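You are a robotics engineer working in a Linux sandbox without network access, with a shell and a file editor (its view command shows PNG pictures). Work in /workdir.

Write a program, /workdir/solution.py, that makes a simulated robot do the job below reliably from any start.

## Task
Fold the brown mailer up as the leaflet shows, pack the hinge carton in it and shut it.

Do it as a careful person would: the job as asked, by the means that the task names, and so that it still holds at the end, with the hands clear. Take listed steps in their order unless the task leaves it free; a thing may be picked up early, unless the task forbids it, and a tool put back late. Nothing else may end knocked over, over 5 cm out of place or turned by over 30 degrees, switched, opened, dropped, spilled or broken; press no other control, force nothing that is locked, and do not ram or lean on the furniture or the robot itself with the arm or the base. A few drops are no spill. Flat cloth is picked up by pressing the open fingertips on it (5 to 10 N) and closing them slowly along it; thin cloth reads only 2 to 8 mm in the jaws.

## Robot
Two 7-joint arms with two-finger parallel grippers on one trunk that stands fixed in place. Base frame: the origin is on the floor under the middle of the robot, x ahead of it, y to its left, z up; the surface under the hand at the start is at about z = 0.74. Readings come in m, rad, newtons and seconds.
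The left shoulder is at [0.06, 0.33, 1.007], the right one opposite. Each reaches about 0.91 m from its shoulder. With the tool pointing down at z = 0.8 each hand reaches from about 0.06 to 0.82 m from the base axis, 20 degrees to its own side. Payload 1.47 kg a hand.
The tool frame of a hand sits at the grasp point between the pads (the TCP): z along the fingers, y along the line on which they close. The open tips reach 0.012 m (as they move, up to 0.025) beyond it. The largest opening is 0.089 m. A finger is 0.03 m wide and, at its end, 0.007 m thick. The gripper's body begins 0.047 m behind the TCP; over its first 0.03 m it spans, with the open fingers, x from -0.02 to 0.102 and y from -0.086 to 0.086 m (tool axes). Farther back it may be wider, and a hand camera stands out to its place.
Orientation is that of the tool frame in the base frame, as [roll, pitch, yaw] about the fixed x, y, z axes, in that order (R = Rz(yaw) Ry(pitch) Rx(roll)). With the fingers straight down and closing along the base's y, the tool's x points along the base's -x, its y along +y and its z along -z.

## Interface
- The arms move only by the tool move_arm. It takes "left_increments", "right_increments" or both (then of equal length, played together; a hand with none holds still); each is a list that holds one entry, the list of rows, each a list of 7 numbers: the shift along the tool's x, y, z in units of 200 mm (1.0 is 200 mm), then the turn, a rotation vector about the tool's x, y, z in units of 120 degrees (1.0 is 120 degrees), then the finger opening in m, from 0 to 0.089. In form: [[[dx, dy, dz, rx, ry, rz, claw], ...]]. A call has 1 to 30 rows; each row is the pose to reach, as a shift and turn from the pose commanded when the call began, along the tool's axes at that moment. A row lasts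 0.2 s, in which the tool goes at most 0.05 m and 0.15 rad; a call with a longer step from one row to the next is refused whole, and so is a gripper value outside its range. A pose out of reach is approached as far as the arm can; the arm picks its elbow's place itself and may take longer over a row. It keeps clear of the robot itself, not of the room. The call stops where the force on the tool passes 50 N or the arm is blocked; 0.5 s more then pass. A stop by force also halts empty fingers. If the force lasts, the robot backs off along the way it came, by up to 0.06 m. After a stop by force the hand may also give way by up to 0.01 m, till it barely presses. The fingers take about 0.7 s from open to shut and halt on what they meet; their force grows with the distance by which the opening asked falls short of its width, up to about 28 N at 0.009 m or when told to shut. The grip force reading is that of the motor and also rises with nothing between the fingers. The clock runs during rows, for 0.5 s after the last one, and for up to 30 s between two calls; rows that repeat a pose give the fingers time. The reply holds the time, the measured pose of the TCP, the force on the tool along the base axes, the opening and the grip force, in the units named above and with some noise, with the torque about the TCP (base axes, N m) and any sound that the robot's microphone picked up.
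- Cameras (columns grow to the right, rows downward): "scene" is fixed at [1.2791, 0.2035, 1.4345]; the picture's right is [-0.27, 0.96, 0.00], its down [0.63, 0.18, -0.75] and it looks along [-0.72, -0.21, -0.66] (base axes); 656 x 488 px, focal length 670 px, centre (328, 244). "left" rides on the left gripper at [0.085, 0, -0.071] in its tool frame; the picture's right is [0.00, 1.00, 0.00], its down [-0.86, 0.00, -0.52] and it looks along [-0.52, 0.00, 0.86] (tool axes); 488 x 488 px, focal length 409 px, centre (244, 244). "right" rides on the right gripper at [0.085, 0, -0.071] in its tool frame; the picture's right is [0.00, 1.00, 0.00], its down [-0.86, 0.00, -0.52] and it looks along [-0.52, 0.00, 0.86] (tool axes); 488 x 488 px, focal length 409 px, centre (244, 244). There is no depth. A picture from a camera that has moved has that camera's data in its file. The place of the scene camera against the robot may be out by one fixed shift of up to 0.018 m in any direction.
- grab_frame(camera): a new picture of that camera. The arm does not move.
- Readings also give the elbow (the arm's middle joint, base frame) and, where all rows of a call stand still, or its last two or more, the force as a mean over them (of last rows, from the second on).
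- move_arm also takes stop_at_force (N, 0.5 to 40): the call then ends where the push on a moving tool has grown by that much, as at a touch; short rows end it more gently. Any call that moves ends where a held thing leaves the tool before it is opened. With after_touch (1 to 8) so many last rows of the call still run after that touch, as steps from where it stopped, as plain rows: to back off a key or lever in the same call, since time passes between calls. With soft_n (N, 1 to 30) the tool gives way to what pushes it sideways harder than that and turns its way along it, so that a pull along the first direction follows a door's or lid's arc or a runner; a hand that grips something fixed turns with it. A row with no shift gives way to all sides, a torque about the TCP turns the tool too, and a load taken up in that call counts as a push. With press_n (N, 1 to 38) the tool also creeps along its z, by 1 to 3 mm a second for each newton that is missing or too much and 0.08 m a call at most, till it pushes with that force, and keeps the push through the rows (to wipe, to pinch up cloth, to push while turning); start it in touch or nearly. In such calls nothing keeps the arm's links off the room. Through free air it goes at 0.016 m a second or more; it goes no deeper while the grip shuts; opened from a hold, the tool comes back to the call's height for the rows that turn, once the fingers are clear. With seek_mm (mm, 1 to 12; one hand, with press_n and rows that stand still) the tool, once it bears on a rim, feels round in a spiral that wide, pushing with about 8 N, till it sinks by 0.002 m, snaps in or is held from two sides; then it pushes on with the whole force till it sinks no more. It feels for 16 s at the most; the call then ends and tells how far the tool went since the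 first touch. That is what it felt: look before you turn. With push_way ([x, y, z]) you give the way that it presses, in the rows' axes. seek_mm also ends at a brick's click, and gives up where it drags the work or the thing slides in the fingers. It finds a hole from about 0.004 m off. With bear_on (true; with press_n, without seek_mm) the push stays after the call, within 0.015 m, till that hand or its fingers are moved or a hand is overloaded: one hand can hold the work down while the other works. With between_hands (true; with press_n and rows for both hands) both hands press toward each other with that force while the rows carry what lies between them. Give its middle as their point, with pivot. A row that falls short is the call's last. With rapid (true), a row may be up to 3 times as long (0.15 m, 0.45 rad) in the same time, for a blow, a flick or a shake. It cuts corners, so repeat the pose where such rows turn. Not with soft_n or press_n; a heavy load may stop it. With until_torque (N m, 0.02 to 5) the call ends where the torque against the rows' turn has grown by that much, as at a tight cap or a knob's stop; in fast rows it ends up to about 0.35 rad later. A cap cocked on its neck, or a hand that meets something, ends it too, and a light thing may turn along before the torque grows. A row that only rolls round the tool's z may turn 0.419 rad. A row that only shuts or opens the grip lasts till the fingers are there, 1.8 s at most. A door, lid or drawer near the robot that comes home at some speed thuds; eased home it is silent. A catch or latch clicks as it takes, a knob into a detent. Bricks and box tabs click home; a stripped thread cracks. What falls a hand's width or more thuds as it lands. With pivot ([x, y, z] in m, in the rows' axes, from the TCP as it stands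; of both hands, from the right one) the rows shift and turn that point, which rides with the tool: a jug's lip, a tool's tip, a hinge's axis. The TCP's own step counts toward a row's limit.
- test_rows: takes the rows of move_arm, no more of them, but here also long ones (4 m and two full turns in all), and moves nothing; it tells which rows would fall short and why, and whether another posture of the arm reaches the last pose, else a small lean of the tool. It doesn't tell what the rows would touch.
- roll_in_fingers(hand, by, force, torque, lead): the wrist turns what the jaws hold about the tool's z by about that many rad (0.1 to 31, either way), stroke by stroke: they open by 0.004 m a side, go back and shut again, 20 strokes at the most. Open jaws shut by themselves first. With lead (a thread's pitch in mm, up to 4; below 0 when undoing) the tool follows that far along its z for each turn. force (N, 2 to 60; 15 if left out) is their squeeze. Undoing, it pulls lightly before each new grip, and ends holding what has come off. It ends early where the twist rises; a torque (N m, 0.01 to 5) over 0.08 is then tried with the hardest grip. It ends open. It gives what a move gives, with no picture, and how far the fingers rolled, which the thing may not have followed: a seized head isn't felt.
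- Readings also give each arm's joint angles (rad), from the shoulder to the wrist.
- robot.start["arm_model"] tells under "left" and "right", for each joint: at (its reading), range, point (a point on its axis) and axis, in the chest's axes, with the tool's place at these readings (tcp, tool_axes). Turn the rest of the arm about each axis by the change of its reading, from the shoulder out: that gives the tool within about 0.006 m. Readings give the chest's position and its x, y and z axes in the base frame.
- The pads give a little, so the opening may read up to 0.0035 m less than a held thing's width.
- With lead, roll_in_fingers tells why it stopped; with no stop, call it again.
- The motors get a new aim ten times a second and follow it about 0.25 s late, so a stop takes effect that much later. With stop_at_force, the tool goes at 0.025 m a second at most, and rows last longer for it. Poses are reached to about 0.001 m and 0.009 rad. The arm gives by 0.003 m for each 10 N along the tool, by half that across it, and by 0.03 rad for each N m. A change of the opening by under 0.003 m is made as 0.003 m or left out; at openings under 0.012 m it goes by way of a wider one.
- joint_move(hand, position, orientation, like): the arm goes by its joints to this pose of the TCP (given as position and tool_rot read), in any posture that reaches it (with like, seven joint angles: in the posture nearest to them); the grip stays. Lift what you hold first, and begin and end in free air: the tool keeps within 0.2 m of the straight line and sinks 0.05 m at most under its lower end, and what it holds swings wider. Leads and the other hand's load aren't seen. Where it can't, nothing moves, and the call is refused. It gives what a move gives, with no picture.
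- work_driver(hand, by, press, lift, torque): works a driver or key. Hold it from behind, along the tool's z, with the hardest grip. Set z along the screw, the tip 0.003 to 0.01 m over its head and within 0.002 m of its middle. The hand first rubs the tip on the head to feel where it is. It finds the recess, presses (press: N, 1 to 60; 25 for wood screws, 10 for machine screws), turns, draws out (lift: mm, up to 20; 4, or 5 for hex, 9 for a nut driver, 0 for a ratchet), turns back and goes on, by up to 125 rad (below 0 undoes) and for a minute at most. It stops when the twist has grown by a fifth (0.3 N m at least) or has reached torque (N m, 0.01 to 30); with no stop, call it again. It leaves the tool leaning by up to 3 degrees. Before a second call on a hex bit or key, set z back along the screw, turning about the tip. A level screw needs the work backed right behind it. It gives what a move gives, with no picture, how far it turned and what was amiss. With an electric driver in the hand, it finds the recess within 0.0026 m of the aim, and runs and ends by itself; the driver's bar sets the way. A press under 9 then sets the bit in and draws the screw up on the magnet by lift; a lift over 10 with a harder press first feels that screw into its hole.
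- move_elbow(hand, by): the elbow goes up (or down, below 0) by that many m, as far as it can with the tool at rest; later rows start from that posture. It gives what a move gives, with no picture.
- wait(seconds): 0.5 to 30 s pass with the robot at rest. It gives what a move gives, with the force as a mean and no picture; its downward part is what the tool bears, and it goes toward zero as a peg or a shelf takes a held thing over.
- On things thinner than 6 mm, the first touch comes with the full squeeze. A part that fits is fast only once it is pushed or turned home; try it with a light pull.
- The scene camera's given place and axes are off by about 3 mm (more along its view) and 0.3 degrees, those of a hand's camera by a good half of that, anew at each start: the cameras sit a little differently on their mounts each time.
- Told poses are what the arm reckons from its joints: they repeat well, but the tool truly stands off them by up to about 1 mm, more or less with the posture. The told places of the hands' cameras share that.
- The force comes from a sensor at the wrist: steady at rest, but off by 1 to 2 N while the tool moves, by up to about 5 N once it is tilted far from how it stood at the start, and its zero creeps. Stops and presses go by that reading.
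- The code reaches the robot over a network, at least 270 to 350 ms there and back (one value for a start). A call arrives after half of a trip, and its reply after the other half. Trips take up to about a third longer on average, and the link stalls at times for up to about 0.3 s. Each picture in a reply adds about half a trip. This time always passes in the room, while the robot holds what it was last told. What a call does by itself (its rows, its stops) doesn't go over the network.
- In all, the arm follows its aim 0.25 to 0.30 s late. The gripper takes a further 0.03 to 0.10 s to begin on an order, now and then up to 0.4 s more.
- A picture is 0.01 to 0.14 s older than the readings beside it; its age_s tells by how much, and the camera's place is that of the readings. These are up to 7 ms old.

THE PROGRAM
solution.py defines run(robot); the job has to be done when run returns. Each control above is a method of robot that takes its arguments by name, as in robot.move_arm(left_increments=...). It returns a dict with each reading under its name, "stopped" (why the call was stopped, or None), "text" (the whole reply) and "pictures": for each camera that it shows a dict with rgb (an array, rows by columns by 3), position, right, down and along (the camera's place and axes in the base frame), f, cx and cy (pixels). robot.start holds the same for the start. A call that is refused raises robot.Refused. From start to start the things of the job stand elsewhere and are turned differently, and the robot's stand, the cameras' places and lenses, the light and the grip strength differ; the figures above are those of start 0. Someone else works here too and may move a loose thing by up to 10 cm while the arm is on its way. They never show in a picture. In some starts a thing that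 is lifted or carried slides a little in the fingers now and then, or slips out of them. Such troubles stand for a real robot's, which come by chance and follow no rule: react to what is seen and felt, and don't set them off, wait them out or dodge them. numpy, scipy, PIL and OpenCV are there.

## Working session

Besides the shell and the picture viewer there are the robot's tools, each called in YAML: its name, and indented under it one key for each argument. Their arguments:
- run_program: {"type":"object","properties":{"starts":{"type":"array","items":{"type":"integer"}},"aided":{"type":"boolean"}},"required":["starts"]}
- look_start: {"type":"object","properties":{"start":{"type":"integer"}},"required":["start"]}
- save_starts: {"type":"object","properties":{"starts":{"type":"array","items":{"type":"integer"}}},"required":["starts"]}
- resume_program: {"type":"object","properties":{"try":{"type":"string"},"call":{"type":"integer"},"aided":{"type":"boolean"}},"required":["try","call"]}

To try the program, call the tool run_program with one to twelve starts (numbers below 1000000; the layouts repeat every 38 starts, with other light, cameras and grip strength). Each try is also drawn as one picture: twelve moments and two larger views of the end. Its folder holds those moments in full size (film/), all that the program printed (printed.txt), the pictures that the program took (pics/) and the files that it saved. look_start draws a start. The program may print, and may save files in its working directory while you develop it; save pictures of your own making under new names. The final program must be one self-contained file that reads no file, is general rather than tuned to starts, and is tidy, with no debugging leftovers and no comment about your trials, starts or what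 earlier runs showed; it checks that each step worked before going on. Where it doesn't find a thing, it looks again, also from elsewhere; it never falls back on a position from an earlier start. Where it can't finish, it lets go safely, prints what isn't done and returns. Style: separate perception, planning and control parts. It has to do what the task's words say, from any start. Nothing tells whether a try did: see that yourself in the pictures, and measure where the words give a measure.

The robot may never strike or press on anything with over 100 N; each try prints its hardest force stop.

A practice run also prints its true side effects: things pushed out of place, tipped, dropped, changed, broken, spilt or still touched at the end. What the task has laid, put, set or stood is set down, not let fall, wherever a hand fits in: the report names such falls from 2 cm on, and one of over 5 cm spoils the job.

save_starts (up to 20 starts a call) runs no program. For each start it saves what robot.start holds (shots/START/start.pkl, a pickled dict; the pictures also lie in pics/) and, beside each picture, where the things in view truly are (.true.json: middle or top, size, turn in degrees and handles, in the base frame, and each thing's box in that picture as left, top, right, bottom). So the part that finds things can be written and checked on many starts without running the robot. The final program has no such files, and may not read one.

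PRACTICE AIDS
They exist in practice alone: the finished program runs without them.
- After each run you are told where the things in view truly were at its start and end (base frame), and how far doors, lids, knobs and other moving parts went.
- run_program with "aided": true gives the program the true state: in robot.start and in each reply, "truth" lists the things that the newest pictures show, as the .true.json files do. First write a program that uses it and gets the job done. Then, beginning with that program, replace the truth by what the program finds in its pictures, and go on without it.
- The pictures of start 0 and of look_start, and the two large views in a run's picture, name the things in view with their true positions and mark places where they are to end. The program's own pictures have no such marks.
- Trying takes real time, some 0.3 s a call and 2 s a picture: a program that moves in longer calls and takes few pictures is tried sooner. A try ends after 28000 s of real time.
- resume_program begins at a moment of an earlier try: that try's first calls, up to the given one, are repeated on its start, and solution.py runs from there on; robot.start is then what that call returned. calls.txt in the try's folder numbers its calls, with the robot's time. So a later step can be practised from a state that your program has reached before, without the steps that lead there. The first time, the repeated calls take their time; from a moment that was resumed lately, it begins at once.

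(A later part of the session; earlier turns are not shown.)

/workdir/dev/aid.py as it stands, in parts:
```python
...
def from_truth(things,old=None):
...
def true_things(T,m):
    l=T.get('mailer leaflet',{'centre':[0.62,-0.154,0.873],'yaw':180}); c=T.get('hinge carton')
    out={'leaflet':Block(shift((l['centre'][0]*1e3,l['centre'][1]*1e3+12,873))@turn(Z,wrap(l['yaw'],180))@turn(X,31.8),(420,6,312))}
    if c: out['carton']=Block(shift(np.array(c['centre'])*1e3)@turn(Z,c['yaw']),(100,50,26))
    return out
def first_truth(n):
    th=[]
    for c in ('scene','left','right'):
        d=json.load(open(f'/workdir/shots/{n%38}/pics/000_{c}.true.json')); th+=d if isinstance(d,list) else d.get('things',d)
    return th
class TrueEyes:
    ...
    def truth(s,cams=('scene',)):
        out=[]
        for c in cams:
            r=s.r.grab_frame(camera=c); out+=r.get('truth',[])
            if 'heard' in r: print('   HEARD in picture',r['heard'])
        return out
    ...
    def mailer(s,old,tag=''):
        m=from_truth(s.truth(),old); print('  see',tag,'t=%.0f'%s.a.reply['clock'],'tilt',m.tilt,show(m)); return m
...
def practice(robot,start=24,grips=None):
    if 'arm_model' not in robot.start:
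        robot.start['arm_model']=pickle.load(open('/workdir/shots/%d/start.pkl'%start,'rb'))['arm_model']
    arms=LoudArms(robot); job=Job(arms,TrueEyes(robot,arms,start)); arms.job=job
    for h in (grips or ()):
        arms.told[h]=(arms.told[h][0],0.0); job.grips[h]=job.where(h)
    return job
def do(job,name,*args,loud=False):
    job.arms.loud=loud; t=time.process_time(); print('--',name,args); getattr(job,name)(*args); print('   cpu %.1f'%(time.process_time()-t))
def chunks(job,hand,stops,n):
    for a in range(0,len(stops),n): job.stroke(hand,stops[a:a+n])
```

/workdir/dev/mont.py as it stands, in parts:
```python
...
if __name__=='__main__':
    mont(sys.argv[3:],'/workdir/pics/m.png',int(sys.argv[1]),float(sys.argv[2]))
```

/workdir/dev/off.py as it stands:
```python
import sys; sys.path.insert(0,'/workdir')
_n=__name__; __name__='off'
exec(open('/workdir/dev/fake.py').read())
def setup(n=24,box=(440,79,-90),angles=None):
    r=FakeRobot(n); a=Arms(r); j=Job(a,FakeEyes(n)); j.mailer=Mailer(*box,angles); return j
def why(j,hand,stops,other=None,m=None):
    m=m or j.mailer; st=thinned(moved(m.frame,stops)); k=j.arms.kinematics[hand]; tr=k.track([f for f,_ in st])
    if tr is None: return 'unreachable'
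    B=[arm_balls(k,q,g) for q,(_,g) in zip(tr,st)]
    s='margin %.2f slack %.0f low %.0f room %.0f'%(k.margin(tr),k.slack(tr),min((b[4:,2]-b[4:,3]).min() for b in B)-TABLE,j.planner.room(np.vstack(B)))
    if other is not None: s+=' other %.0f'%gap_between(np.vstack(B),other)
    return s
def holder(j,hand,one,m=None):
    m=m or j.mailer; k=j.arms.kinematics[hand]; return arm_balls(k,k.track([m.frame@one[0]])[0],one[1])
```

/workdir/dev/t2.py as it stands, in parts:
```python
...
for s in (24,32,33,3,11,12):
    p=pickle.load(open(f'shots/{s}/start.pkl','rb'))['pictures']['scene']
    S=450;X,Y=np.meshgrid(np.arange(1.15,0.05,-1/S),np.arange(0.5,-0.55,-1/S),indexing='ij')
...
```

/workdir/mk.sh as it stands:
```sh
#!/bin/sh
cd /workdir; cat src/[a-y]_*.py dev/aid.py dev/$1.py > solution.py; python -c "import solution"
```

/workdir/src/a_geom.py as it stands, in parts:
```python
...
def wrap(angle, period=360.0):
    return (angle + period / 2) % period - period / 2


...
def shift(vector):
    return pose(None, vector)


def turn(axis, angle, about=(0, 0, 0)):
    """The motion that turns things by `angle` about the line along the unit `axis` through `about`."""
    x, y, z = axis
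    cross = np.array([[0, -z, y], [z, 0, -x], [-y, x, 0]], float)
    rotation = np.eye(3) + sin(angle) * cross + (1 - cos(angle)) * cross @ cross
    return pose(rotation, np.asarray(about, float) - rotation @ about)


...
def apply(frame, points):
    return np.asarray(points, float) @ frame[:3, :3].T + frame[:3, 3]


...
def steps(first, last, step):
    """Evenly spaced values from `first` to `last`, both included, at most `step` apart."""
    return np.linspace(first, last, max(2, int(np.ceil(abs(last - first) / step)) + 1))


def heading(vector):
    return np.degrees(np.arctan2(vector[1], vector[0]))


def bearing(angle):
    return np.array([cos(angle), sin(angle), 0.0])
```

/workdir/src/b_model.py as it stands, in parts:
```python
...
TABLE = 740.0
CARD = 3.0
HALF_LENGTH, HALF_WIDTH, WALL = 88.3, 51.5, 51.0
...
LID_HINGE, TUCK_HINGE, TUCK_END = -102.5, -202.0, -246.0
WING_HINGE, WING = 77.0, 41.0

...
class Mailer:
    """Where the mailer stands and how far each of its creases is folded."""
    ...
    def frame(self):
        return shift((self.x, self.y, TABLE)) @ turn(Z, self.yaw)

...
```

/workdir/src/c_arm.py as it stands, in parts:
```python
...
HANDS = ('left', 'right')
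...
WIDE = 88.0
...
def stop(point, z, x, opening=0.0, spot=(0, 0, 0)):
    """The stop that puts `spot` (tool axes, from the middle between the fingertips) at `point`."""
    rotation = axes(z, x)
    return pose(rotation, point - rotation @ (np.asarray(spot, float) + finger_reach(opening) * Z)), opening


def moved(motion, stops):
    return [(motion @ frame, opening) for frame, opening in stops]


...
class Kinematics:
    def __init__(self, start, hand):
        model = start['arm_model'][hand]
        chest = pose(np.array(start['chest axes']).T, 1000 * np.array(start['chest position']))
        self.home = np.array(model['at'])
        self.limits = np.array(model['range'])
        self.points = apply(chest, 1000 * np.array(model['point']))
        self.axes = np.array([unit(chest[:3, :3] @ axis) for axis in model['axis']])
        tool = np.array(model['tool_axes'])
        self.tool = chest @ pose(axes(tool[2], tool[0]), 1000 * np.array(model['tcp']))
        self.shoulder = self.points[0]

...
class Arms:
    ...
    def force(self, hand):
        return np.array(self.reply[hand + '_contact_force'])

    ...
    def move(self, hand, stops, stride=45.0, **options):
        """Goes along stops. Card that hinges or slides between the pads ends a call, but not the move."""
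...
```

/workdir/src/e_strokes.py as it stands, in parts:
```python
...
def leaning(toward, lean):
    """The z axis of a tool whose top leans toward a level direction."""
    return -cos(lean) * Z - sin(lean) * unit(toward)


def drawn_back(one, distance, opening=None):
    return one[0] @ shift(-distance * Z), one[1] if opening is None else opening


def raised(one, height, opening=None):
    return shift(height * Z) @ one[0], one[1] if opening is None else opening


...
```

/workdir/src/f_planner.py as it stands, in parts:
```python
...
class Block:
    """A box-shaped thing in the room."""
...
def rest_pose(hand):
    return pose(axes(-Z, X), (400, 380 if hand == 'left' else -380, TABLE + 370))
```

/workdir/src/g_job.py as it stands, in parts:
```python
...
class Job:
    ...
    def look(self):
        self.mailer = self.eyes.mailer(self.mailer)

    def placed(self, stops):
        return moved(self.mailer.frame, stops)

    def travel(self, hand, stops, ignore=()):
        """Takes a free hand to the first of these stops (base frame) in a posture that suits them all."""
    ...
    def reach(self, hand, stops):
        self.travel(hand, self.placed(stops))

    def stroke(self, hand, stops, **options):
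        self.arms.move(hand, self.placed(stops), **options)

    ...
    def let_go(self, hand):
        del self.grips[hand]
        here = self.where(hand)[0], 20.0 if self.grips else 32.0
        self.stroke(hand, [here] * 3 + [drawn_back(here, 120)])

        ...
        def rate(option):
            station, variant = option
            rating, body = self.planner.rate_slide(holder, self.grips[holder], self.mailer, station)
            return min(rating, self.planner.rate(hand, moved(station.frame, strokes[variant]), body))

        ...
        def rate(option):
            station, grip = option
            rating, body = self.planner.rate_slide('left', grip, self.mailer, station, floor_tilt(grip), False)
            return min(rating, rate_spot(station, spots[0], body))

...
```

```bash
cd /workdir && head -20 runs/039_start24/printed.txt | cut -c1-220; tail -3 runs/039_start24/calls.txt
```

```text
survey (439.0 73.0 -90.0) front=92 back=88 fe+=97 be+=93 o+=41 t+=11 fe-=90 o-=90 t-=81 i-=100
-- ease_off ('right',)
   309 r[ 81.6  -6.6 149. ] F[ 0.9 -0.1 -0.5] g0.0 box [-1.  0.] 0 t0 front=91 back=88 fe+=89 be+=83 o+=41 t+=11 fe-=90 o-=90 t-=81 i-=100
   cpu 0.0
  see  t=309 tilt 0 (439.0 74.0 -90.0) front=91 back=88 fe+=89 be+=83 o+=41 t+=11 fe-=90 o-=90 t-=81 i-=100
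-- roll_side (1,)
   316 r[81.4 25.1 89.5] F[ 1.6  0.3 -0.5] g0.0 box [0. 0.] 0 t1 be+=90 o+=90 t+=15 i+=4
   323 r[69.8 12.9 26.9] F[0.6 0.6 1.9] g48.1/0N box [0. 0.] 0 t0 t+=99 i+=25
   325 r[69.  12.9  6.1] F[ 1.6  0.2 -0.1] g42.1/2N box [0. 0.] 0 t0 i+=42
   327 r[73.6 13.2  6.7] F[ 1.   0.6 -0.7] g34.1/4N box [0. 0.] 0 t0 o+=89 i+=54
   329 r[77.4 13.   6.6] F[ 1.4  0.4 -0.5] g26.8/2N box [0. 0.] 0 t1 t+=78 i+=83
   330 r[79.6 13.   6.4] F[ 2.3 -0.  -0.8] g20.3/2N box [0. 0.] 0 t1 t+=80 i+=87
   332 r[81.4 13.   7. ] F[ 1.2  0.5 -0.8] g17.2/0N STOP stopped in row 1 (right hand): the held thing left the tool; the commanded pose  box [0. 0.] 0 t0 i+=99
   333 r[81.5 12.9  6.9] F[ 0.6  0.5 -0.5] g16.9/0N HEARD click box [0. 0.] 0 t0 
   335 r[83.5 13.1  6.7] F[ 0.8  0.3 -0.5] g13.3/1N box [0. 0.] 0 t0 
   336 r[85.6 12.8  6.7] F[ 0.1  0.7 -0.6] g9.1/3N box [0. 0.] 0 t0 
   338 r[85.4 12.9  6.6] F[ 0.   0.7 -0.6] g9.1/28N box [0. 0.] 0 t0 
   cpu 0.1
-- seat_side (-1,)
   341 l[-87.1  10.9  68. ] F[0.  0.2 0.3] g0.0 box [0. 0.] 0 t0 
180 400.1 s move_arm
181 403.2 s move_arm
182 403.5 s grab_frame
```

View /workdir/runs/039_start24/film.png

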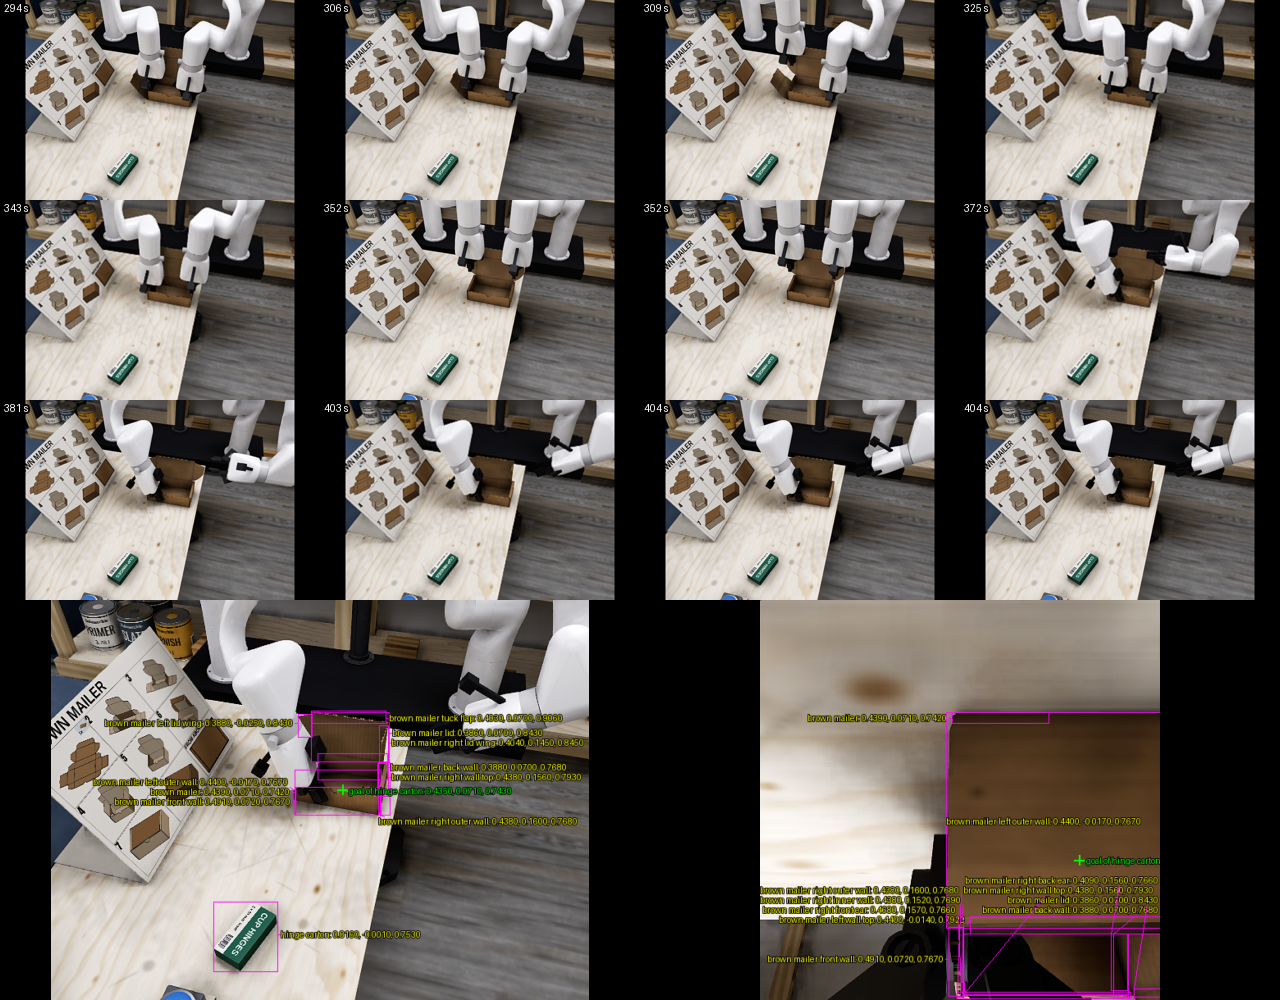

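```bash
cd /workdir
cat > /tmp/t.py <<'EOF'
exec(open('/workdir/dev/off.py').read())
def cgrip(c,lean,flip,off=0):
    ax=c.frame[:3,0]
    return stop(apply(c.frame,(off,0,0))*(1,1,0)+(0,0,TABLE+12),leaning(ax,lean),flip*ax,50)
for n in range(38):
    j=setup(n); T=from_truth(first_truth(n)).T; c=j.planner.things.get('carton'); l=j.planner.things['leaflet']
    if c is None: print(n,'no carton'); continue
    res=[]
    for h in HANDS:
        ok=[]
        for lean in (0,-15,15,-30,30,-45,45):
            g=cgrip(c,lean,1); r=max(j.planner.rate(h,[drawn_back(q,60,80),(q[0],80)],ignore=('carton',)) for q in (g,cgrip(c,lean,-1)))
            if r>0.3: ok.append(lean)
        res.append('%s %s'%(h[0],ok))
    print(n,'carton %.0f %.0f yaw %.0f'%(*c.frame[:2,3],heading(c.frame[:3,0])),'foot %.0f x %.0f'%(l.frame[1,3]+85,l.frame[0,3]),'' if 'mailer leaflet' in T else '(guess)',res,flush=True)
EOF
python /tmp/t.py
```

```text
0 carton 891 -143 yaw -122 foot -207 x 550  ['l []', 'r []']
1 carton 809 33 yaw 6 foot -57 x 620 (guess) ['l [-30, -45]', 'r [-45]']
2 carton 872 -114 yaw -47 foot -257 x 600  ['l []', 'r []']
3 carton 761 -188 yaw 154 foot -299 x 543  ['l [45]', 'r [15, 30, 45]']
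4 carton 812 80 yaw 30 foot -136 x 619  ['l [-30, -45]', 'r [-45]']
5 carton 802 -12 yaw -128 foot -100 x 565  ['l []', 'r [30]']
6 carton 811 -112 yaw -34 foot -200 x 561  ['l [-45]', 'r [-30, -45]']
7 carton 813 -7 yaw -99 foot -207 x 550  ['l []', 'r []']
8 carton 824 -10 yaw 104 foot -107 x 600  ['l []', 'r []']
9 carton 822 -91 yaw -113 foot -201 x 570  ['l []', 'r []']
10 carton 792 -78 yaw -49 foot -207 x 550  ['l [-45]', 'r []']
11 carton 860 157 yaw -18 foot -57 x 550  ['l [-30, -45]', 'r []']
12 carton 807 -29 yaw 91 foot -57 x 620 (guess) ['l []', 'r []']
13 carton 854 -36 yaw -166 foot -207 x 550  ['l []', 'r [45]']
14 carton 797 51 yaw 160 foot -57 x 620 (guess) ['l [30, 45]', 'r []']
15 carton 793 -10 yaw -68 foot -157 x 550  ['l [-45]', 'r []']
16 carton 849 -90 yaw -131 foot -207 x 550  ['l []', 'r [45]']
17 carton 827 -32 yaw 56 foot -207 x 550  ['l []', 'r [-45]']
18 carton 822 25 yaw 4 foot -157 x 550  ['l [-30, -45]', 'r [-45]']
19 carton 778 -20 yaw -34 foot -107 x 550  ['l [-30, -45]', 'r [-45]']
20 carton 804 -68 yaw -10 foot -207 x 550  ['l [-45]', 'r [-30, -45]']
21 carton 766 42 yaw 168 foot -107 x 550  ['l [15, 30, 45]', 'r [30, 45]']
22 carton 815 -93 yaw -14 foot -206 x 540  ['l [-45]', 'r [-30, -45]']
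23 carton 817 -37 yaw -10 foot -207 x 550  ['l [-45]', 'r [-30, -45]']
24 carton 816 -1 yaw -17 foot -207 x 550  ['l [-30, -45]', 'r [-45]']
25 carton 872 34 yaw -76 foot -104 x 603  ['l []', 'r []']
26 carton 818 -34 yaw 160 foot -205 x 554  ['l [45]', 'r [45]']
27 carton 832 -27 yaw -33 foot -155 x 592  ['l [-45]', 'r []']
28 carton 774 -115 yaw -86 foot -257 x 550  ['l []', 'r []']
29 carton 831 -100 yaw 158 foot -157 x 550  ['l []', 'r [30, 45]']
30 carton 753 -97 yaw 38 foot -207 x 550  ['l []', 'r [-15, -30, -45]']
31 carton 896 -133 yaw -97 foot -150 x 615  ['l []', 'r []']
32 carton 865 28 yaw -145 foot -57 x 650  ['l []', 'r []']
33 carton 716 -169 yaw 175 foot -257 x 550  ['l [45]', 'r [0, 15, 30, 45]']
34 carton 850 30 yaw 144 foot -57 x 650  ['l [45]', 'r []']
35 carton 858 -39 yaw 17 foot -207 x 550  ['l []', 'r [-45]']
36 carton 746 -151 yaw 98 foot -250 x 564  ['l []', 'r [0, -15, -30]']
37 carton 835 -124 yaw 145 foot -302 x 540  ['l []', 'r [45]']
```

```bash
cd /workdir && cat > /tmp/t.py <<'EOF'
exec(open('/workdir/dev/off.py').read())
from PIL import Image
ims=[]
names=set()
for n in range(38):
    S=pickle.load(open('/workdir/shots/%d/start.pkl'%n,'rb')); p=S['pictures']['scene']; T=from_truth(first_truth(n)).T; names|=set(T)
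    c=np.array(T['hinge carton']['centre'])*1e3
    xs,ys=np.meshgrid(np.arange(230,-230,-2.0),np.arange(230,-230,-2.0),indexing='ij')
    P=np.stack([c[0]+xs,c[1]+ys,np.full(xs.shape,745.)],-1)-1e3*np.array(p['position'])
    z=P@p['along']; u=p['cx']+p['f']*(P@p['right'])/z; v=p['cy']+p['f']*(P@p['down'])/z
    im=cv2.remap(np.ascontiguousarray(p['rgb']),u.astype('f4'),v.astype('f4'),cv2.INTER_LINEAR)
    cv2.putText(im,str(n),(3,14),0,0.55,(255,0,0),2); ims.append(im)
ims+=[0*ims[0]]*2
Image.fromarray(np.vstack([np.hstack(ims[k:k+8]) for k in range(0,40,8)])).save('/workdir/pics/m.png'); print(names)
EOF
python /tmp/t.py
```

```text
{'laying grid', 'left front ear', 'right outer wall', 'mosaic sample', 'short brown tile', 'front wall', 'short teal tile', 'square teal tile', 'left outer wall', 'hinge carton', 'right lid wing', 'left wall top', 'left back ear', 'right inner wall', 'square brown tile', 'lid', 'left lid wing', 'right wall top', 'tuck flap', 'brown mailer', 'mailer leaflet', 'small white tile', 'left inner wall', 'right back ear', 'inside', 'back wall', 'right front ear', 'square white tile'}
```

View /workdir/pics/m.png

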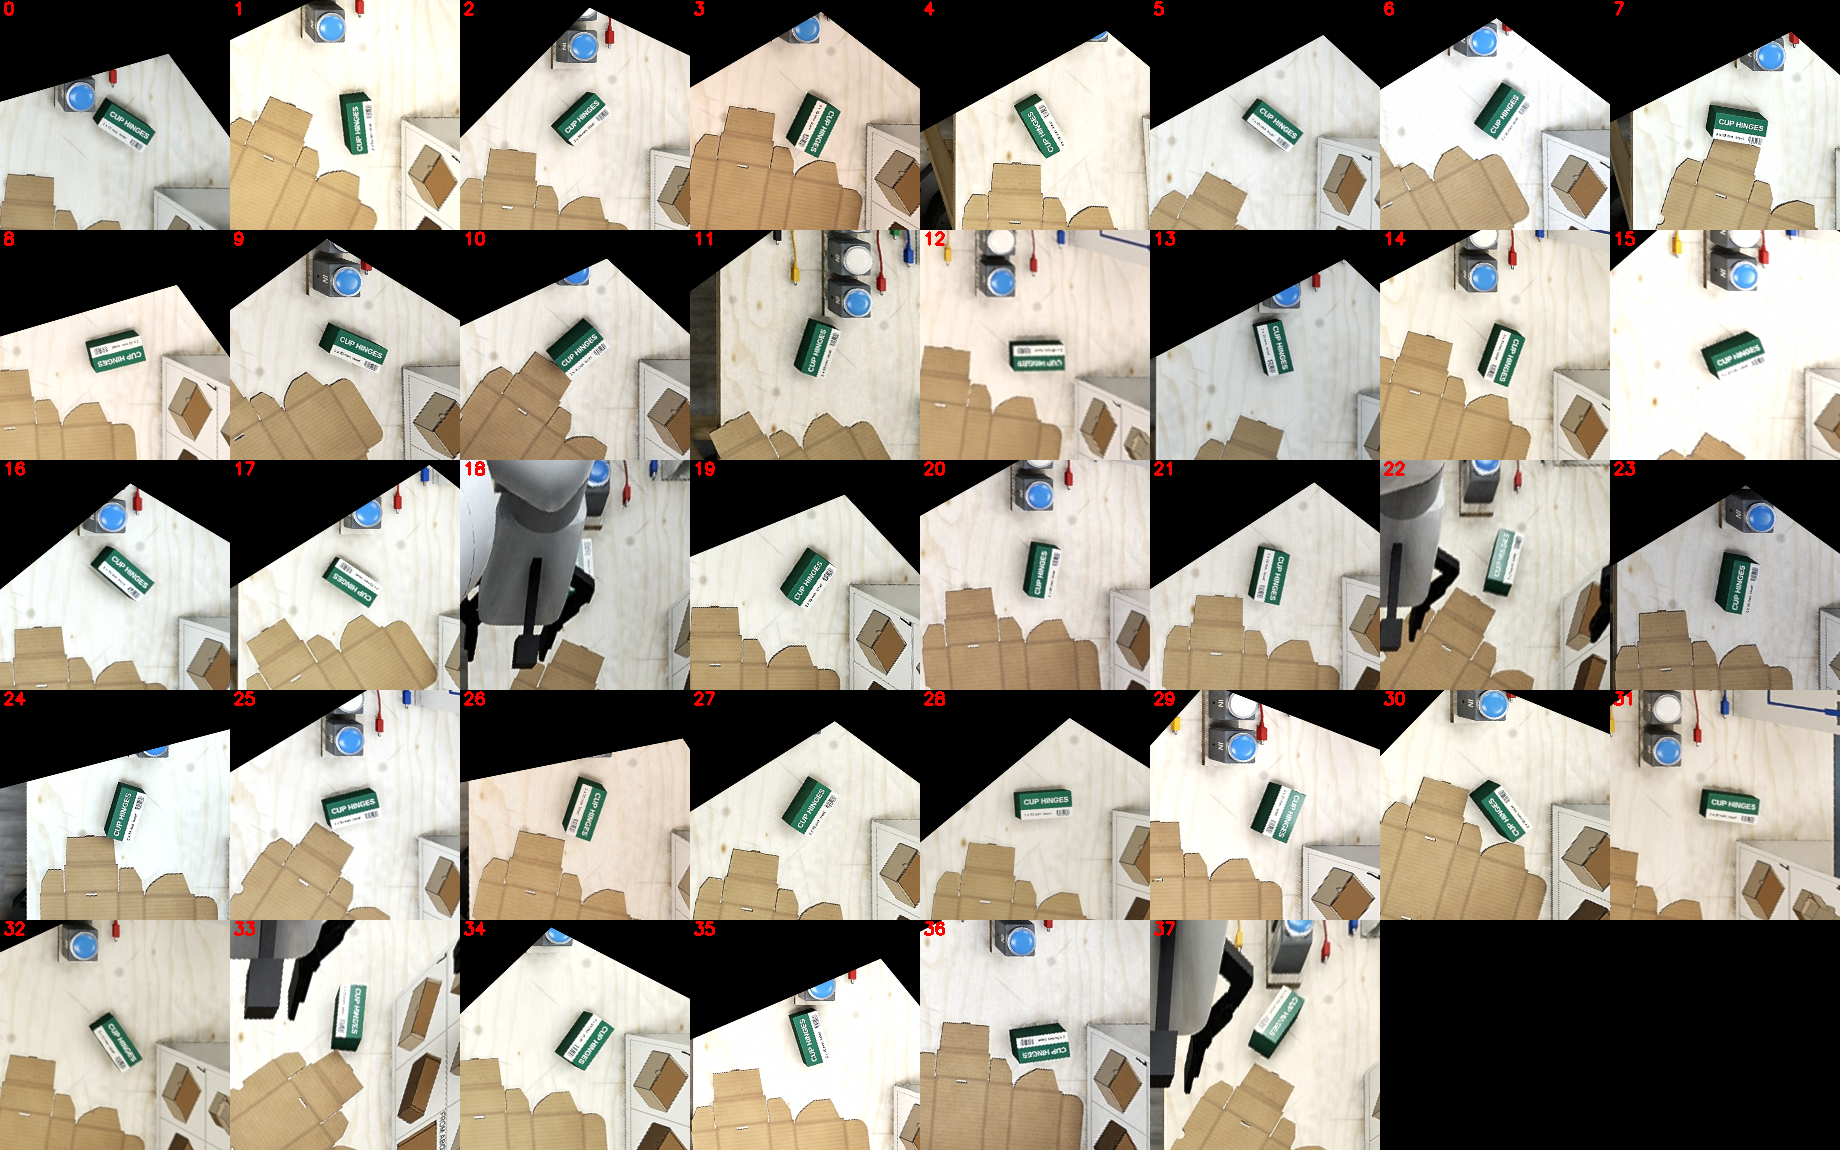

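```bash
cd /workdir && cat > /tmp/t.py <<'EOF'
exec(open('/workdir/dev/off.py').read())
def cgrip(c,az,lean,off=0):
    ax=c.frame[:3,0]; ax=ax*np.sign(ax@bearing(az))
    return stop((c.frame[:3,3]-off*ax)*(1,1,0)+(0,0,TABLE+13),leaning(-bearing(az),lean),bearing(az)+Z,50)
for n in [0,2,5,7,8,9,10,12,15,16,17,25,28,31,32,13,37]:
    j=setup(n); T=from_truth(first_truth(n)).T; c=j.planner.things.get('carton'); l=j.planner.things['leaflet']
    res=[]
    for h in HANDS:
        ok=[]; k=j.arms.kinematics[h]; d=heading(c.frame[:3,3]-k.shoulder); y=d+wrap(heading(c.frame[:3,0])-d,180)
        for beta in (0,12,25):
          az=y-np.clip(y-d,-beta,beta)
          for lean in (30,45,60):
            g=cgrip(c,az,lean,15); r=j.planner.rate(h,[raised(g,50,80),(g[0],80)],ignore=('carton',))
            if r>0.3: ok.append('%d/%d:%.1f'%(beta,lean,r)); break
        res.append('%s(%.0f off) %s'%(h[0],y-d,' '.join(ok)))
    print(n,'carton %.0f %.0f yaw %.0f'%(*c.frame[:2,3],heading(c.frame[:3,0])),'foot %.0f x %.0f'%(l.frame[1,3]+85,l.frame[0,3]),res,flush=True)
EOF
python /tmp/t.py
```

```text
0 carton 891 -143 yaw -122 foot -207 x 550 ['l(88 off) ', 'r(45 off) 25/45:0.5']
2 carton 872 -114 yaw -47 foot -257 x 600 ['l(-18 off) ', 'r(-62 off) 25/45:0.6']
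5 carton 802 -12 yaw -128 foot -100 x 565 ['l(77 off) ', 'r(29 off) 0/30:0.6 12/30:1.1 25/30:1.0']
7 carton 813 -7 yaw -99 foot -207 x 550 ['l(-75 off) ', 'r(58 off) 12/45:0.8 25/30:0.6']
8 carton 824 -10 yaw 104 foot -107 x 600 ['l(-52 off) 12/45:0.6 25/45:1.6', 'r(81 off) ']
9 carton 822 -91 yaw -113 foot -201 x 570 ['l(-84 off) ', 'r(50 off) 0/30:0.4 12/30:1.4 25/30:2.2']
10 carton 792 -78 yaw -49 foot -207 x 550 ['l(-20 off) 0/30:0.7 12/30:1.0 25/30:1.1', 'r(-68 off) 12/30:0.8 25/30:1.9']
12 carton 807 -29 yaw 91 foot -57 x 620 ['l(-63 off) 25/45:1.0', 'r(69 off) ']
15 carton 793 -10 yaw -68 foot -157 x 550 ['l(-43 off) 0/30:0.6 12/30:1.4 25/30:2.1', 'r(88 off) ']
16 carton 849 -90 yaw -131 foot -207 x 550 ['l(77 off) ', 'r(32 off) 0/30:0.7 12/30:1.3 25/30:1.6']
17 carton 827 -32 yaw 56 foot -207 x 550 ['l(81 off) ', 'r(35 off) 0/30:0.6 12/30:1.2 25/30:1.6']
25 carton 872 34 yaw -76 foot -104 x 603 ['l(-56 off) 25/60:0.6', 'r(80 off) ']
28 carton 774 -115 yaw -86 foot -257 x 550 ['l(-54 off) 12/60:0.7 25/45:1.3', 'r(77 off) 12/30:1.1 25/30:2.4']
31 carton 896 -133 yaw -97 foot -150 x 615 ['l(-68 off) ', 'r(70 off) ']
32 carton 865 28 yaw -145 foot -57 x 650 ['l(56 off) 25/45:0.3', 'r(11 off) ']
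13 carton 854 -36 yaw -166 foot -207 x 550 ['l(39 off) 12/60:0.6 25/45:0.7', 'r(-6 off) 0/30:0.7 12/30:0.7 25/30:0.7']
37 carton 835 -124 yaw 145 foot -302 x 540 ['l(-5 off) 0/60:0.4 12/60:0.4 25/60:0.4', 'r(-50 off) 0/45:1.2 12/30:1.2 25/30:2.0']
```

```bash
cd /workdir && cat >> src/e_strokes.py <<'EOF'


def carton_grip(carton, way, lean=0.0, back=0.0):
    """Jaws shut across a carton (base frame). They point along the level `way` as far as they lean."""
    axis = carton.frame[:3, 0] * np.sign(carton.frame[:3, 0] @ way)
    return stop(carton.frame[:3, 3] - back * axis + Z, leaning(-way, lean), way, CARTON[1])[0], 0.0


def packing(flip):
    """Takes the carton over the front wall and onto the floor, tipped forward to keep the gripper off the lid."""
    grip = stop((CARTON[2] / 2 + 1) * Z, -Z, flip * X, CARTON[1])[0]

    def held(y, z, tilt=15, opening=0.0):
        return shift((0, y, z)) @ turn(X, -tilt, (0, CARTON[1] / 2, 0)) @ grip, opening

    inside = ((22, 61), (7, 47), (-3, 25), (-3, 12))
    return ([held(135, 12, 0), held(120, 35, 8), held(100, 61), held(60, 61)] + [held(*spot) for spot in inside],
            [held(-3, 8), held(-3, CARD), held(-3, CARD)],
            [held(-3, CARD, 15, 59)] * 4 + [held(*spot, 15, 59) for spot in (*inside[::-1], (70, 70), (90, 130))])


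def backstop(gap):
    """Open fingers behind the back wall."""
    return stop(np.array([0, -HALF_WIDTH - CARD / 2 - 7 - gap, 40]), leaning(-Y, 32), -Y, 80.0, (-8, 0, -7))


def tuck_finger(lid, tuck, depth=3.0):
    """Open fingers on the outside of the tuck, with the lid and the tuck at these angles."""
    panel = Mailer(0, 0, 0, {'back': 90, 'lid': lid, 'tuck': tuck}).panel('tuck')
    point = apply(panel, (0, TUCK_HINGE - np.interp(lid, [0, 78], [23, 18]), depth - 7))
    return stop(point, leaning(Y, np.interp(lid, [0, 78], [-12, 28])), Y, 50.0, (-8, 0, -7))


def lid_stroke():
    """Bends the tuck, draws the lid down by it, and steers the tuck in behind the front wall."""
    course = [tuck_finger(lid, np.interp(lid, [0, 30, 56, 66, 77], [92, 94, 108, 108, 102])) for lid in steps(0, 77, 3.5)]
    return [raised(course[0], height) for height in (90, 45, 35, 25, 16, 8)] + course


def lid_top(up):
    return stop(np.array([0, 28, up]), -Z, Y, 50.0)
EOF
sed -i 's/^WING_HINGE, WING = 77.0, 41.0/&\nCARTON = (100.0, 50.0, 26.0)/' src/b_model.py
cat > dev/e16.py <<'EOF'
def run(robot):
    j=practice(robot,24,['right']); j.arms.loud=True; a=j.arms
    def carton():
        T=from_truth(j.eyes.truth()).T; j.planner.things.update(carton=true_things(T,j.mailer)['carton']); print('carton',T['hinge carton']); return j.planner.things['carton']
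    do(j,'fold_wing',1,45,loud=1)
    j.let_go('left'); j.travel('right',[(rest_pose('right'),0.0)])
    c=carton(); way=bearing(-25); g=carton_grip(c,way,35)
    spot=Block(shift((660,75,TABLE+13))@turn(Z,-45),CARTON); h=carton_grip(spot,bearing(-45),35)
    j.travel('left',[raised(g,70,WIDE),g,h],('carton',))
    a.move('left',[raised(g,30,WIDE),(g[0],WIDE)]+[(g[0],o) for o in (78,68,58,48,0,0)])
    a.move('left',[raised(g,8),raised(h,8)],stride=20); print(a.force('left'))
    a.move('left',[h]+[(h[0],WIDE)]*4+[raised(h,70,WIDE)])
    c=carton(); j.look()
    there,down,away=packing(-1)
    g=carton_grip(c,c.frame[:3,0]*np.sign(c.frame[:3,0]@(j.mailer.frame[:3,0]*-1)))
    j.travel('left',[raised(g,70,WIDE),g]+j.placed(there+down),('carton',))
    a.move('left',[raised(g,30,WIDE),(g[0],WIDE)]+[(g[0],o) for o in (70,55,0,0)])
    a.move('left',[raised(g,12)]+j.placed(there[:4]),stride=30)
    chunks(j,'left',there[4:],2); j.stroke('left',down); robot.grab_frame(camera='left'); j.stroke('left',away[:4]); j.stroke('left',away[4:])
    carton(); j.look()
    j.reach('right',[raised(backstop(25),60),backstop(0)]); j.stroke('right',[backstop(25),backstop(8),backstop(0)])
    L=lid_stroke(); j.reach('left',L); chunks(j,'left',L[1:6],5); chunks(j,'left',L[6:],3); j.look()
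    for c in HANDS: robot.grab_frame(camera=c)
    off=moved(shift((0,14,0)),[L[-1]])[0]
    j.stroke('left',[off]); j.look()
    j.stroke('left',[raised(off,60),lid_top(115),lid_top(85)]); j.stroke('left',[lid_top(60)],stride=5); j.stroke('left',[lid_top(50)],stride=3)
    j.stroke('left',[lid_top(70),lid_top(160)]); j.stroke('right',[backstop(25),raised(backstop(25),80)]); j.look(); robot.grab_frame(camera='left')
EOF
./mk.sh e16
```

```text
(no output)
```

resume_program:
  try: "039_start24"
  call: 182
  aided: true

```text
start 24: the program ran to its end; ended at 529 s after 68 calls; force stops 0; side effects: none; picture: runs/040_start24/film.png
truly, at the start (base frame, m): brown mailer middle [0.566, 0.059, 0.741], turned -179.0 degrees; hinge carton middle [0.816, -0.001, 0.753], turned -17.0 degrees; brown mailer inside top [0.567, 0.055, 0.743], turned -179.0 degrees; mailer leaflet middle [0.55, -0.304, 0.873], turned 180.0 degrees; brown mailer right front ear middle [0.457, 0.132, 0.741], turned to -0.0 degrees (shut 90.0, open 0.0); brown mailer right wall top middle [0.424, 0.056, 0.741], turned to -0.0 degrees (shut 90.0, open 0.0); brown mailer right inner wall middle [0.396, 0.055, 0.741], turned to 0.0 degrees (shut 90.0, open 0.0); brown mailer right outer wall middle [0.452, 0.057, 0.741], turned to -0.0 degrees (shut 90.0, open 0.0); brown mailer front wall middle [0.565, 0.136, 0.741], turned to 0.0 degrees (shut 90.0, open 0.0); brown mailer right lid wing middle [0.475, -0.096, 0.741], turned to 0.0 degrees (shut 90.0, open 0.0); brown mailer tuck flap middle [0.572, -0.165, 0.741], turned to -0.0 degrees (shut 90.0, open 0.0); brown mailer right back ear middle [0.461, -0.019, 0.741], turned to 0.0 degrees (shut 90.0, open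 0.0); brown mailer lid middle [0.57, -0.093, 0.741], turned to -0.0 degrees (shut 90.0, open 0.0); brown mailer back wall middle [0.568, -0.018, 0.741], turned to -0.0 degrees (shut 90.0, open 0.0); brown mailer left front ear middle [0.672, 0.138, 0.741], turned to -0.0 degrees (shut 90.0, open 0.0); brown mailer left lid wing middle [0.665, -0.092, 0.741], turned to 0.0 degrees (shut 90.0, open 0.0)
truly, at the end (base frame, m): brown mailer middle [0.434, 0.073, 0.741], turned 93.0 degrees; hinge carton middle [0.435, 0.072, 0.756], turned -87.0 degrees; brown mailer inside top [0.43, 0.073, 0.743], turned 93.0 degrees; brown mailer lid middle [0.388, 0.07, 0.842], turned to 6.6 degrees (shut 90.0, open 0.0); brown mailer tuck flap middle [0.415, 0.072, 0.898], turned to 65.6 degrees (shut 90.0, open 0.0); brown mailer right lid wing middle [0.402, 0.147, 0.841], turned to 95.1 degrees (shut 90.0, open 0.0); brown mailer left lid wing middle [0.41, -0.005, 0.841], turned to 93.0 degrees (shut 90.0, open 0.0); brown mailer back wall middle [0.383, 0.07, 0.767], turned to 89.7 degrees (shut 90.0, open 0.0); brown mailer right back ear middle [0.401, 0.156, 0.766], turned to 89.4 degrees (shut 90.0, open 0.0); brown mailer right wall top middle [0.43, 0.158, 0.793], turned to 90.5 degrees (shut 90.0, open 0.0); brown mailer left wall top middle [0.439, -0.012, 0.792], turned to 91.9 degrees (shut 90.0, open 0.0); brown mailer right inner wall middle [0.43, 0.154, 0.768], turned to 88.7 degrees (shut 90.0, open 0.0); brown mailer left inner wall middle [0.439, -0.009, 0.768], turned to 87.3 degrees (shut 90.0, open 0.0); brown mailer front wall middle [0.486, 0.075, 0.767], turned to 89.4 degrees (shut 90.0, open 0.0); brown mailer right outer wall middle [0.43, 0.161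, 0.767], turned to 89.4 degrees (shut 90.0, open 0.0); brown mailer left outer wall middle [0.439, -0.016, 0.767], turned to 89.4 degrees (shut 90.0, open 0.0)
truly, parts that move: brown mailer right front ear turns from 90 (shut) to 0 (open) degrees: -0 at the start, -0 to 89.6 on the way, 89.4 at the end; brown mailer right wall top turns from 90 (shut) to 0 (open) degrees: -0 at the start, -0 to 90.6 on the way, 90.5 at the end; brown mailer right inner wall turns from 90 (shut) to 0 (open) degrees: 0 at the start, 0 to 99.9 on the way, 88.7 at the end; brown mailer right outer wall turns from 90 (shut) to 0 (open) degrees: -0 at the start, -0 to 90.1 on the way, 89.4 at the end; brown mailer front wall turns from 90 (shut) to 0 (open) degrees: 0 at the start, 0 to 91.5 on the way, 89.4 at the end; brown mailer right lid wing turns from 90 (shut) to 0 (open) degrees: 0 at the start, 0 to 96.9 on the way, 95.1 at the end; brown mailer tuck flap turns from 90 (shut) to 0 (open) degrees: -0 at the start, -0 to 116 on the way, 65.6 at the end; brown mailer right back ear turns from 90 (shut) to 0 (open) degrees: 0 at the start, 0 to 89.4 on the way, 89.4 at the end
.9 67.1] F[-0.4  0.  -1.2] g49.9/28N box [0. 0.] 0 t0 
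   481 l[ 1.   1.5 32.5] F[-0.1  0.1 -1.3] g49.9/28N box [0. 0.] 0 t0 
   483 l[ 0.4  1.6 23.1] F[0.6 0.3 0.1] g49.9/28N box [0. 0.] 0 t0 
   485 l[ 0.   2.  24.7] F[-0.8 -0.1  0.3] g59.3 box [0.1 1. ] -1 t0 lid=-4
   488 l[ -0.   94.9 151.8] F[-0.1  0.   0.2] g59.5 box [-0.3 -5. ] 0 t0 lid=-1 tuck=51
carton {'name': 'hinge carton', 'centre': [0.432, 0.072, 0.756], 'size': [0.1, 0.05, 0.026], 'yaw': -87.0, 'tilt': 0, 'foot_top_z': [0.743, 0.769]}
  see  t=488 tilt 0 (431.0 73.0 -87.0) front=90 back=89 tuck=51 fe+=89 be+=89 w+=93 o+=89 t+=92 i+=87 fe-=89 be-=89 w-=95 o-=89 t-=90 i-=89
   490 r[450.6 -54.8 355.7] F[0.5 0.2 0.3] g79.6 box [-0.  0.] 0 t0 
   497 r[ -0.3 -63.3  29.5] F[ 0.1 -0.7  0.5] g80.1 box [-0.8  4. ] 0 t0 
   498 l[  0.3  99.3 149.9] F[0.  0.1 0.2] g50.4 box [-0.8  4. ] 0 t0 
   503 l[ -0.4 -18.8 160.3] F[-1.3  0.6  2.7] g50.4 box [-0.8  4. ] 0 t0 tuck=80
   505 l[  0.3  -6.9 148.4] F[-0.5  1.2  5.5] g49.7/0N box [0.2 4. ] 0 t0 lid=4 tuck=107
   506 l[  0.2   9.9 140.5] F[-0.8  0.9  5.3] g49.7/1N box [0.2 4. ] 0 t0 lid=12 tuck=109
   508 l[  0.3  24.9 128.8] F[0.7 1.6 5.4] g49.7/1N box [0.2 4. ] 0 t0 back=92 lid=22 tuck=112
   509 l[  0.1  35.9 111.9] F[-0.2  1.   3. ] g49.7/0N box [0.2 3. ] 0 t0 lid=24 tuck=116
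   511 l[-0.2 43.6 93.3] F[-0.3  0.1  0.3] g49.7/0N box [0.2 3. ] 0 t0 lid=8 tuck=66
   512 l[ 0.1 49.5 76.4] F[-0.2  0.   0.1] g49.7/0N box [0.2 3. ] 0 t0 
   514 l[ 0.1 54.  58.5] F[-0.1  0.4  0. ] g49.7/0N box [0.2 3. ] 0 t0 
   515 l[ 0.5 56.2 52.3] F[-0.9 -1.3 11.5] g49.9/2N box [0.2 3. ] 0 t0 
  see  t=515 tilt 1 (434.0 73.0 -87.0) front=90 back=91 lid=8 tuck=66 fe+=89 be+=89 w+=93 o+=89 t+=92 i+=87 fe-=89 be-=89 w-=95 o-=89 t-=90 i-=89
   518 l[ 0.  69.3 47.7] F[0.1 0.1 0. ] g49.7/0N box [0.1 1. ] 0 t0 
  see  t=518 tilt 0 (435.0 73.0 -87.0) front=89 back=91 lid=8 tuck=66 fe+=89 be+=89 w+=93 o+=89 t+=92 i+=87 fe-=89 be-=89 w-=95 o-=89 t-=90 i-=89
   521 l[ 0.7 27.9 85.6] F[0.  0.7 0.1] g49.7/0N box [-0. -0.] 0 t0 
   523 l[ 0.1 28.3 60.5] F[0.2 0.7 0.9] g49.7/0N box [-0. -0.] 0 t0 lid=6
   525 l[ 0.2 28.3 50.5] F[-0.7  1.1  1.8] g49.7/0N box [-0.1 -1. ] 0 t0 back=90 tuck=81
   526 l[ -0.3  27.6 160. ] F[ 0.   0.2 -0.1] g49.7/0N box [-0.1 -1. ] 0 t0 tuck=66
   528 r[  0.1 -88.5 109.8] F[0.5 0.4 0. ] g79.6 box [-0.1 -1. ] 0 t0 
  see  t=528 tilt 0 (434.0 73.0 -87.0) front=89 back=90 lid=7 tuck=66 fe+=89 be+=89 w+=93 o+=89 t+=92 i+=87 fe-=89 be-=89 w-=95 o-=89 t-=90 i-=89
```

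```bash
cd /workdir && head -48 runs/040_start24/printed.txt | cut -c1-200; sed -n '225,250p' runs/040_start24/calls.txt | tr '\n' ';'
```

```text
survey (439.0 71.0 -89.0) front=90 back=90 fe+=89 be+=89 o+=89 t+=92 i+=87 fe-=89 w-=97 o-=89 t-=91 i-=89
-- fold_wing (1, 45)
   407 l[-168.2  -49.1  128.1] F[-0.3 -0.2  0.4] g23.9/0N box [-0.  0.] 0 t0 front=90 back=90 fe+=89 be+=89 o+=89 t+=92 i+=87 fe-=89 w-=97 o-=89 t-=91 i-=89
   416 l[-28.9  51.9  18.4] F[-0.6  0.7  0.1] g2.9 box [-0.  0.] 0 t0 be-=89
   419 r[ 80.7  51.1 125.3] F[ 0.3  0.3 -0.4] g20.0/0N box [-0.  0.] 0 t0 tuck=57
   420 r[ 81.1  51.4 126.2] F[ 0.   0.3 -0.4] g0.0 box [-0.  0.] 0 t0 
   427 r[115.1 -52.8  85.5] F[ 1.7 -1.1  0. ] g0.0 box [0. 1.] 0 t0 w+=10
   429 r[107.  -37.9  86.6] F[ 3.7 -1.3 -0.2] g0.0 box [-1.  1.] 0 t1 back=92 w+=30
   430 r[ 93.  -29.8  86. ] F[ 3.8  0.1 -1. ] g0.0 box [-1.  0.] -1 t1 front=91 w+=76
   432 r[ 92.6 -42.8  86.4] F[ 3.5 -0.4 -0.2] g26.5/0N box [-1.  0.] 0 t2 w+=80
   435 r[ 79.7 -42.9  85.6] F[ 3.9 -0.3 -0.3] g38.0/0N box [-1.  0.] -1 t1 lid=2 w+=112
   436 r[ 66.6 -42.5  86.1] F[ 2.9  0.3 -0.5] g21.6/0N box [-1. -1.] -1 t0 lid=0 w+=138
   438 r[ 58.9 -49.7  86.3] F[3.6 0.1 0. ] g8.3/2N box [-1.  0.] -1 t0 w+=169
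   439 r[ 58.6 -51.4  86.3] F[ 3.3  0.6 -0.2] g6.8/14N box [-1.  0.] 0 t0 lid=-2 w+=172
   443 r[157.2 -52.  142.6] F[ 0.   0.3 -0.1] g35.9/0N box [-0.  0.] 0 t0 front=90 back=90 w+=93
  see  t=443 tilt 0 (439.0 71.0 -89.0) front=90 back=90 fe+=89 be+=89 w+=93 o+=89 t+=92 i+=87 fe-=89 be-=89 w-=97 o-=89 t-=91 i-=89
   cpu 0.3
   446 l[-80.1  51.8 126.8] F[-0.2  0.3  0.4] g32.0/0N box [-2.1 -3. ] 2 t0 w-=95
   448 r[158.9 -52.5 142.3] F[ 0.2  0.7 -0.1] g0.0 box [-2.1 -3. ] 2 t0 
carton {'name': 'hinge carton', 'centre': [0.816, -0.001, 0.753], 'size': [0.1, 0.05, 0.026], 'yaw': -17.0, 'tilt': 0, 'foot_top_z': [0.74, 0.766]}
   454 l[-84.9  51.9 137.6] F[-0.2  0.1  0.3] g87.9 box [-2.1 -3. ] 2 t0 
   460 l[ 79.3 376.3  15.4] F[0.2 0.4 2.5] g51.5 box [-2.1 -3. ] 2 t0 
   462 l[  1.  220.7  21.7] F[ 0.1  0.1 -2. ] g51.5 box [-2.1 -3. ] 2 t0 
[ 0.1 -0.1 -2. ]
   465 l[ -4.4 217.5  91.7] F[-0.4  0.1  0.1] g87.6 box [-2.1 -3. ] 2 t0 
carton {'name': 'hinge carton', 'centre': [0.659, 0.074, 0.753], 'size': [0.1, 0.05, 0.026], 'yaw': -43.0, 'tilt': 0, 'foot_top_z': [0.74, 0.766]}
  see  t=465 tilt 0 (436.0 73.0 -87.0) front=90 back=90 tuck=57 fe+=89 be+=89 w+=93 o+=89 t+=92 i+=87 fe-=89 be-=89 w-=95 o-=89 t-=91 i-=89
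   475 l[ 10.9 222.7  14. ] F[-0.2 -0.2  0.2] g49.9/28N box [0. 0.] 0 t0 
   478 l[ 0.8 64.5 81.1] F[-0.2  0.2 -1.4] g49.9/28N box [0. 0.] 0 t0 
   479 l[ 0.9 11.9 67.1] F[-0.4  0.  -1.2] g49.9/28N box [0. 0.] 0 t0 
   481 l[ 1.   1.5 32.5] F[-0.1  0.1 -1.3] g49.9/28N box [0. 0.] 0 t0 
   483 l[ 0.4  1.6 23.1] F[0.6 0.3 0.1] g49.9/28N box [0. 0.] 0 t0 
   485 l[ 0.   2.  24.7] F[-0.8 -0.1  0.3] g59.3 box [0.1 1. ] -1 t0 lid=-4
   488 l[ -0.   94.9 151.8] F[-0.1  0.   0.2] g59.5 box [-0.3 -5. ] 0 t0 lid=-1 tuck=51
carton {'name': 'hinge carton', 'centre': [0.432, 0.072, 0.756], 'size': [0.1, 0.05, 0.026], 'yaw': -87.0, 'tilt': 0, 'foot_top_z': [0.743, 0.769]}
  see  t=488 tilt 0 (431.0 73.0 -87.0) front=90 back=89 tuck=51 fe+=89 be+=89 w+=93 o+=89 t+=92 i+=87 fe-=89 be-=89 w-=95 o-=89 t-=90 i-=89
   490 r[450.6 -54.8 355.7] F[0.5 0.2 0.3] g79.6 box [-0.  0.] 0 t0 
   497 r[ -0.3 -63.3  29.5] F[ 0.1 -0.7  0.5] g80.1 box [-0.8  4. ] 0 t0 
   498 l[  0.3  99.3 149.9] F[0.  0.1 0.2] g50.4 box [-0.8  4. ] 0 t0 
   503 l[ -0.4 -18.8 160.3] F[-1.3  0.6  2.7] g50.4 box [-0.8  4. ] 0 t0 tuck=80
   505 l[  0.3  -6.9 148.4] F[-0.5  1.2  5.5] g49.7/0N box [0.2 4. ] 0 t0 lid=4 tuck=107
   506 l[  0.2   9.9 140.5] F[-0.8  0.9  5.3] g49.7/1N box [0.2 4. ] 0 t0 lid=12 tuck=109
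   508 l[  0.3  24.9 128.8] F[0.7 1.6 5.4] g49.7/1N box [0.2 4. ] 0 t0 back=92 lid=22 tuck=112
   509 l[  0.1  35.9 111.9] F[-0.2  1.   3. ] g49.7/0N box [0.2 3. ] 0 t0 lid=24 tuck=116
   511 l[-0.2 43.6 93.3] F[-0.3  0.1  0.3] g49.7/0N box [0.2 3. ] 0 t0 lid=8 tuck=66
   512 l[ 0.1 49.5 76.4] F[-0.2  0.   0.1] g49.7/0N box [0.2 3. ] 0 t0 
   514 l[ 0.1 54.  58.5] F[-0.1  0.4  0. ] g49.7/0N box [0.2 3. ] 0 t0 
   515 l[ 0.5 56.2 52.3] F[-0.9 -1.3 11.5] g49.9/2N box [0.2 3. ] 0 t0 
225 493.6 s joint_move;226 495.2 s joint_move;227 496.9 s move_arm;228 498.3 s move_arm;229 500.8 s joint_move;230 502.6 s move_arm;231 504.7 s move_arm;232 506.2 s move_arm;233 507.6 s move_arm;234 509.2 s move_arm;235 510.8 s move_arm;236 512.2 s move_arm;237 513.8 s move_arm;238 515.0 s move_arm;239 515.4 s grab_frame;240 515.8 s grab_frame;241 516.3 s grab_frame;242 518.4 s move_arm;243 518.7 s grab_frame;244 521.1 s move_arm;245 523.0 s move_arm;246 524.6 s move_arm;247 526.1 s move_arm;248 527.8 s move_arm;249 528.0 s grab_frame;250 528.6 s grab_frame;
```

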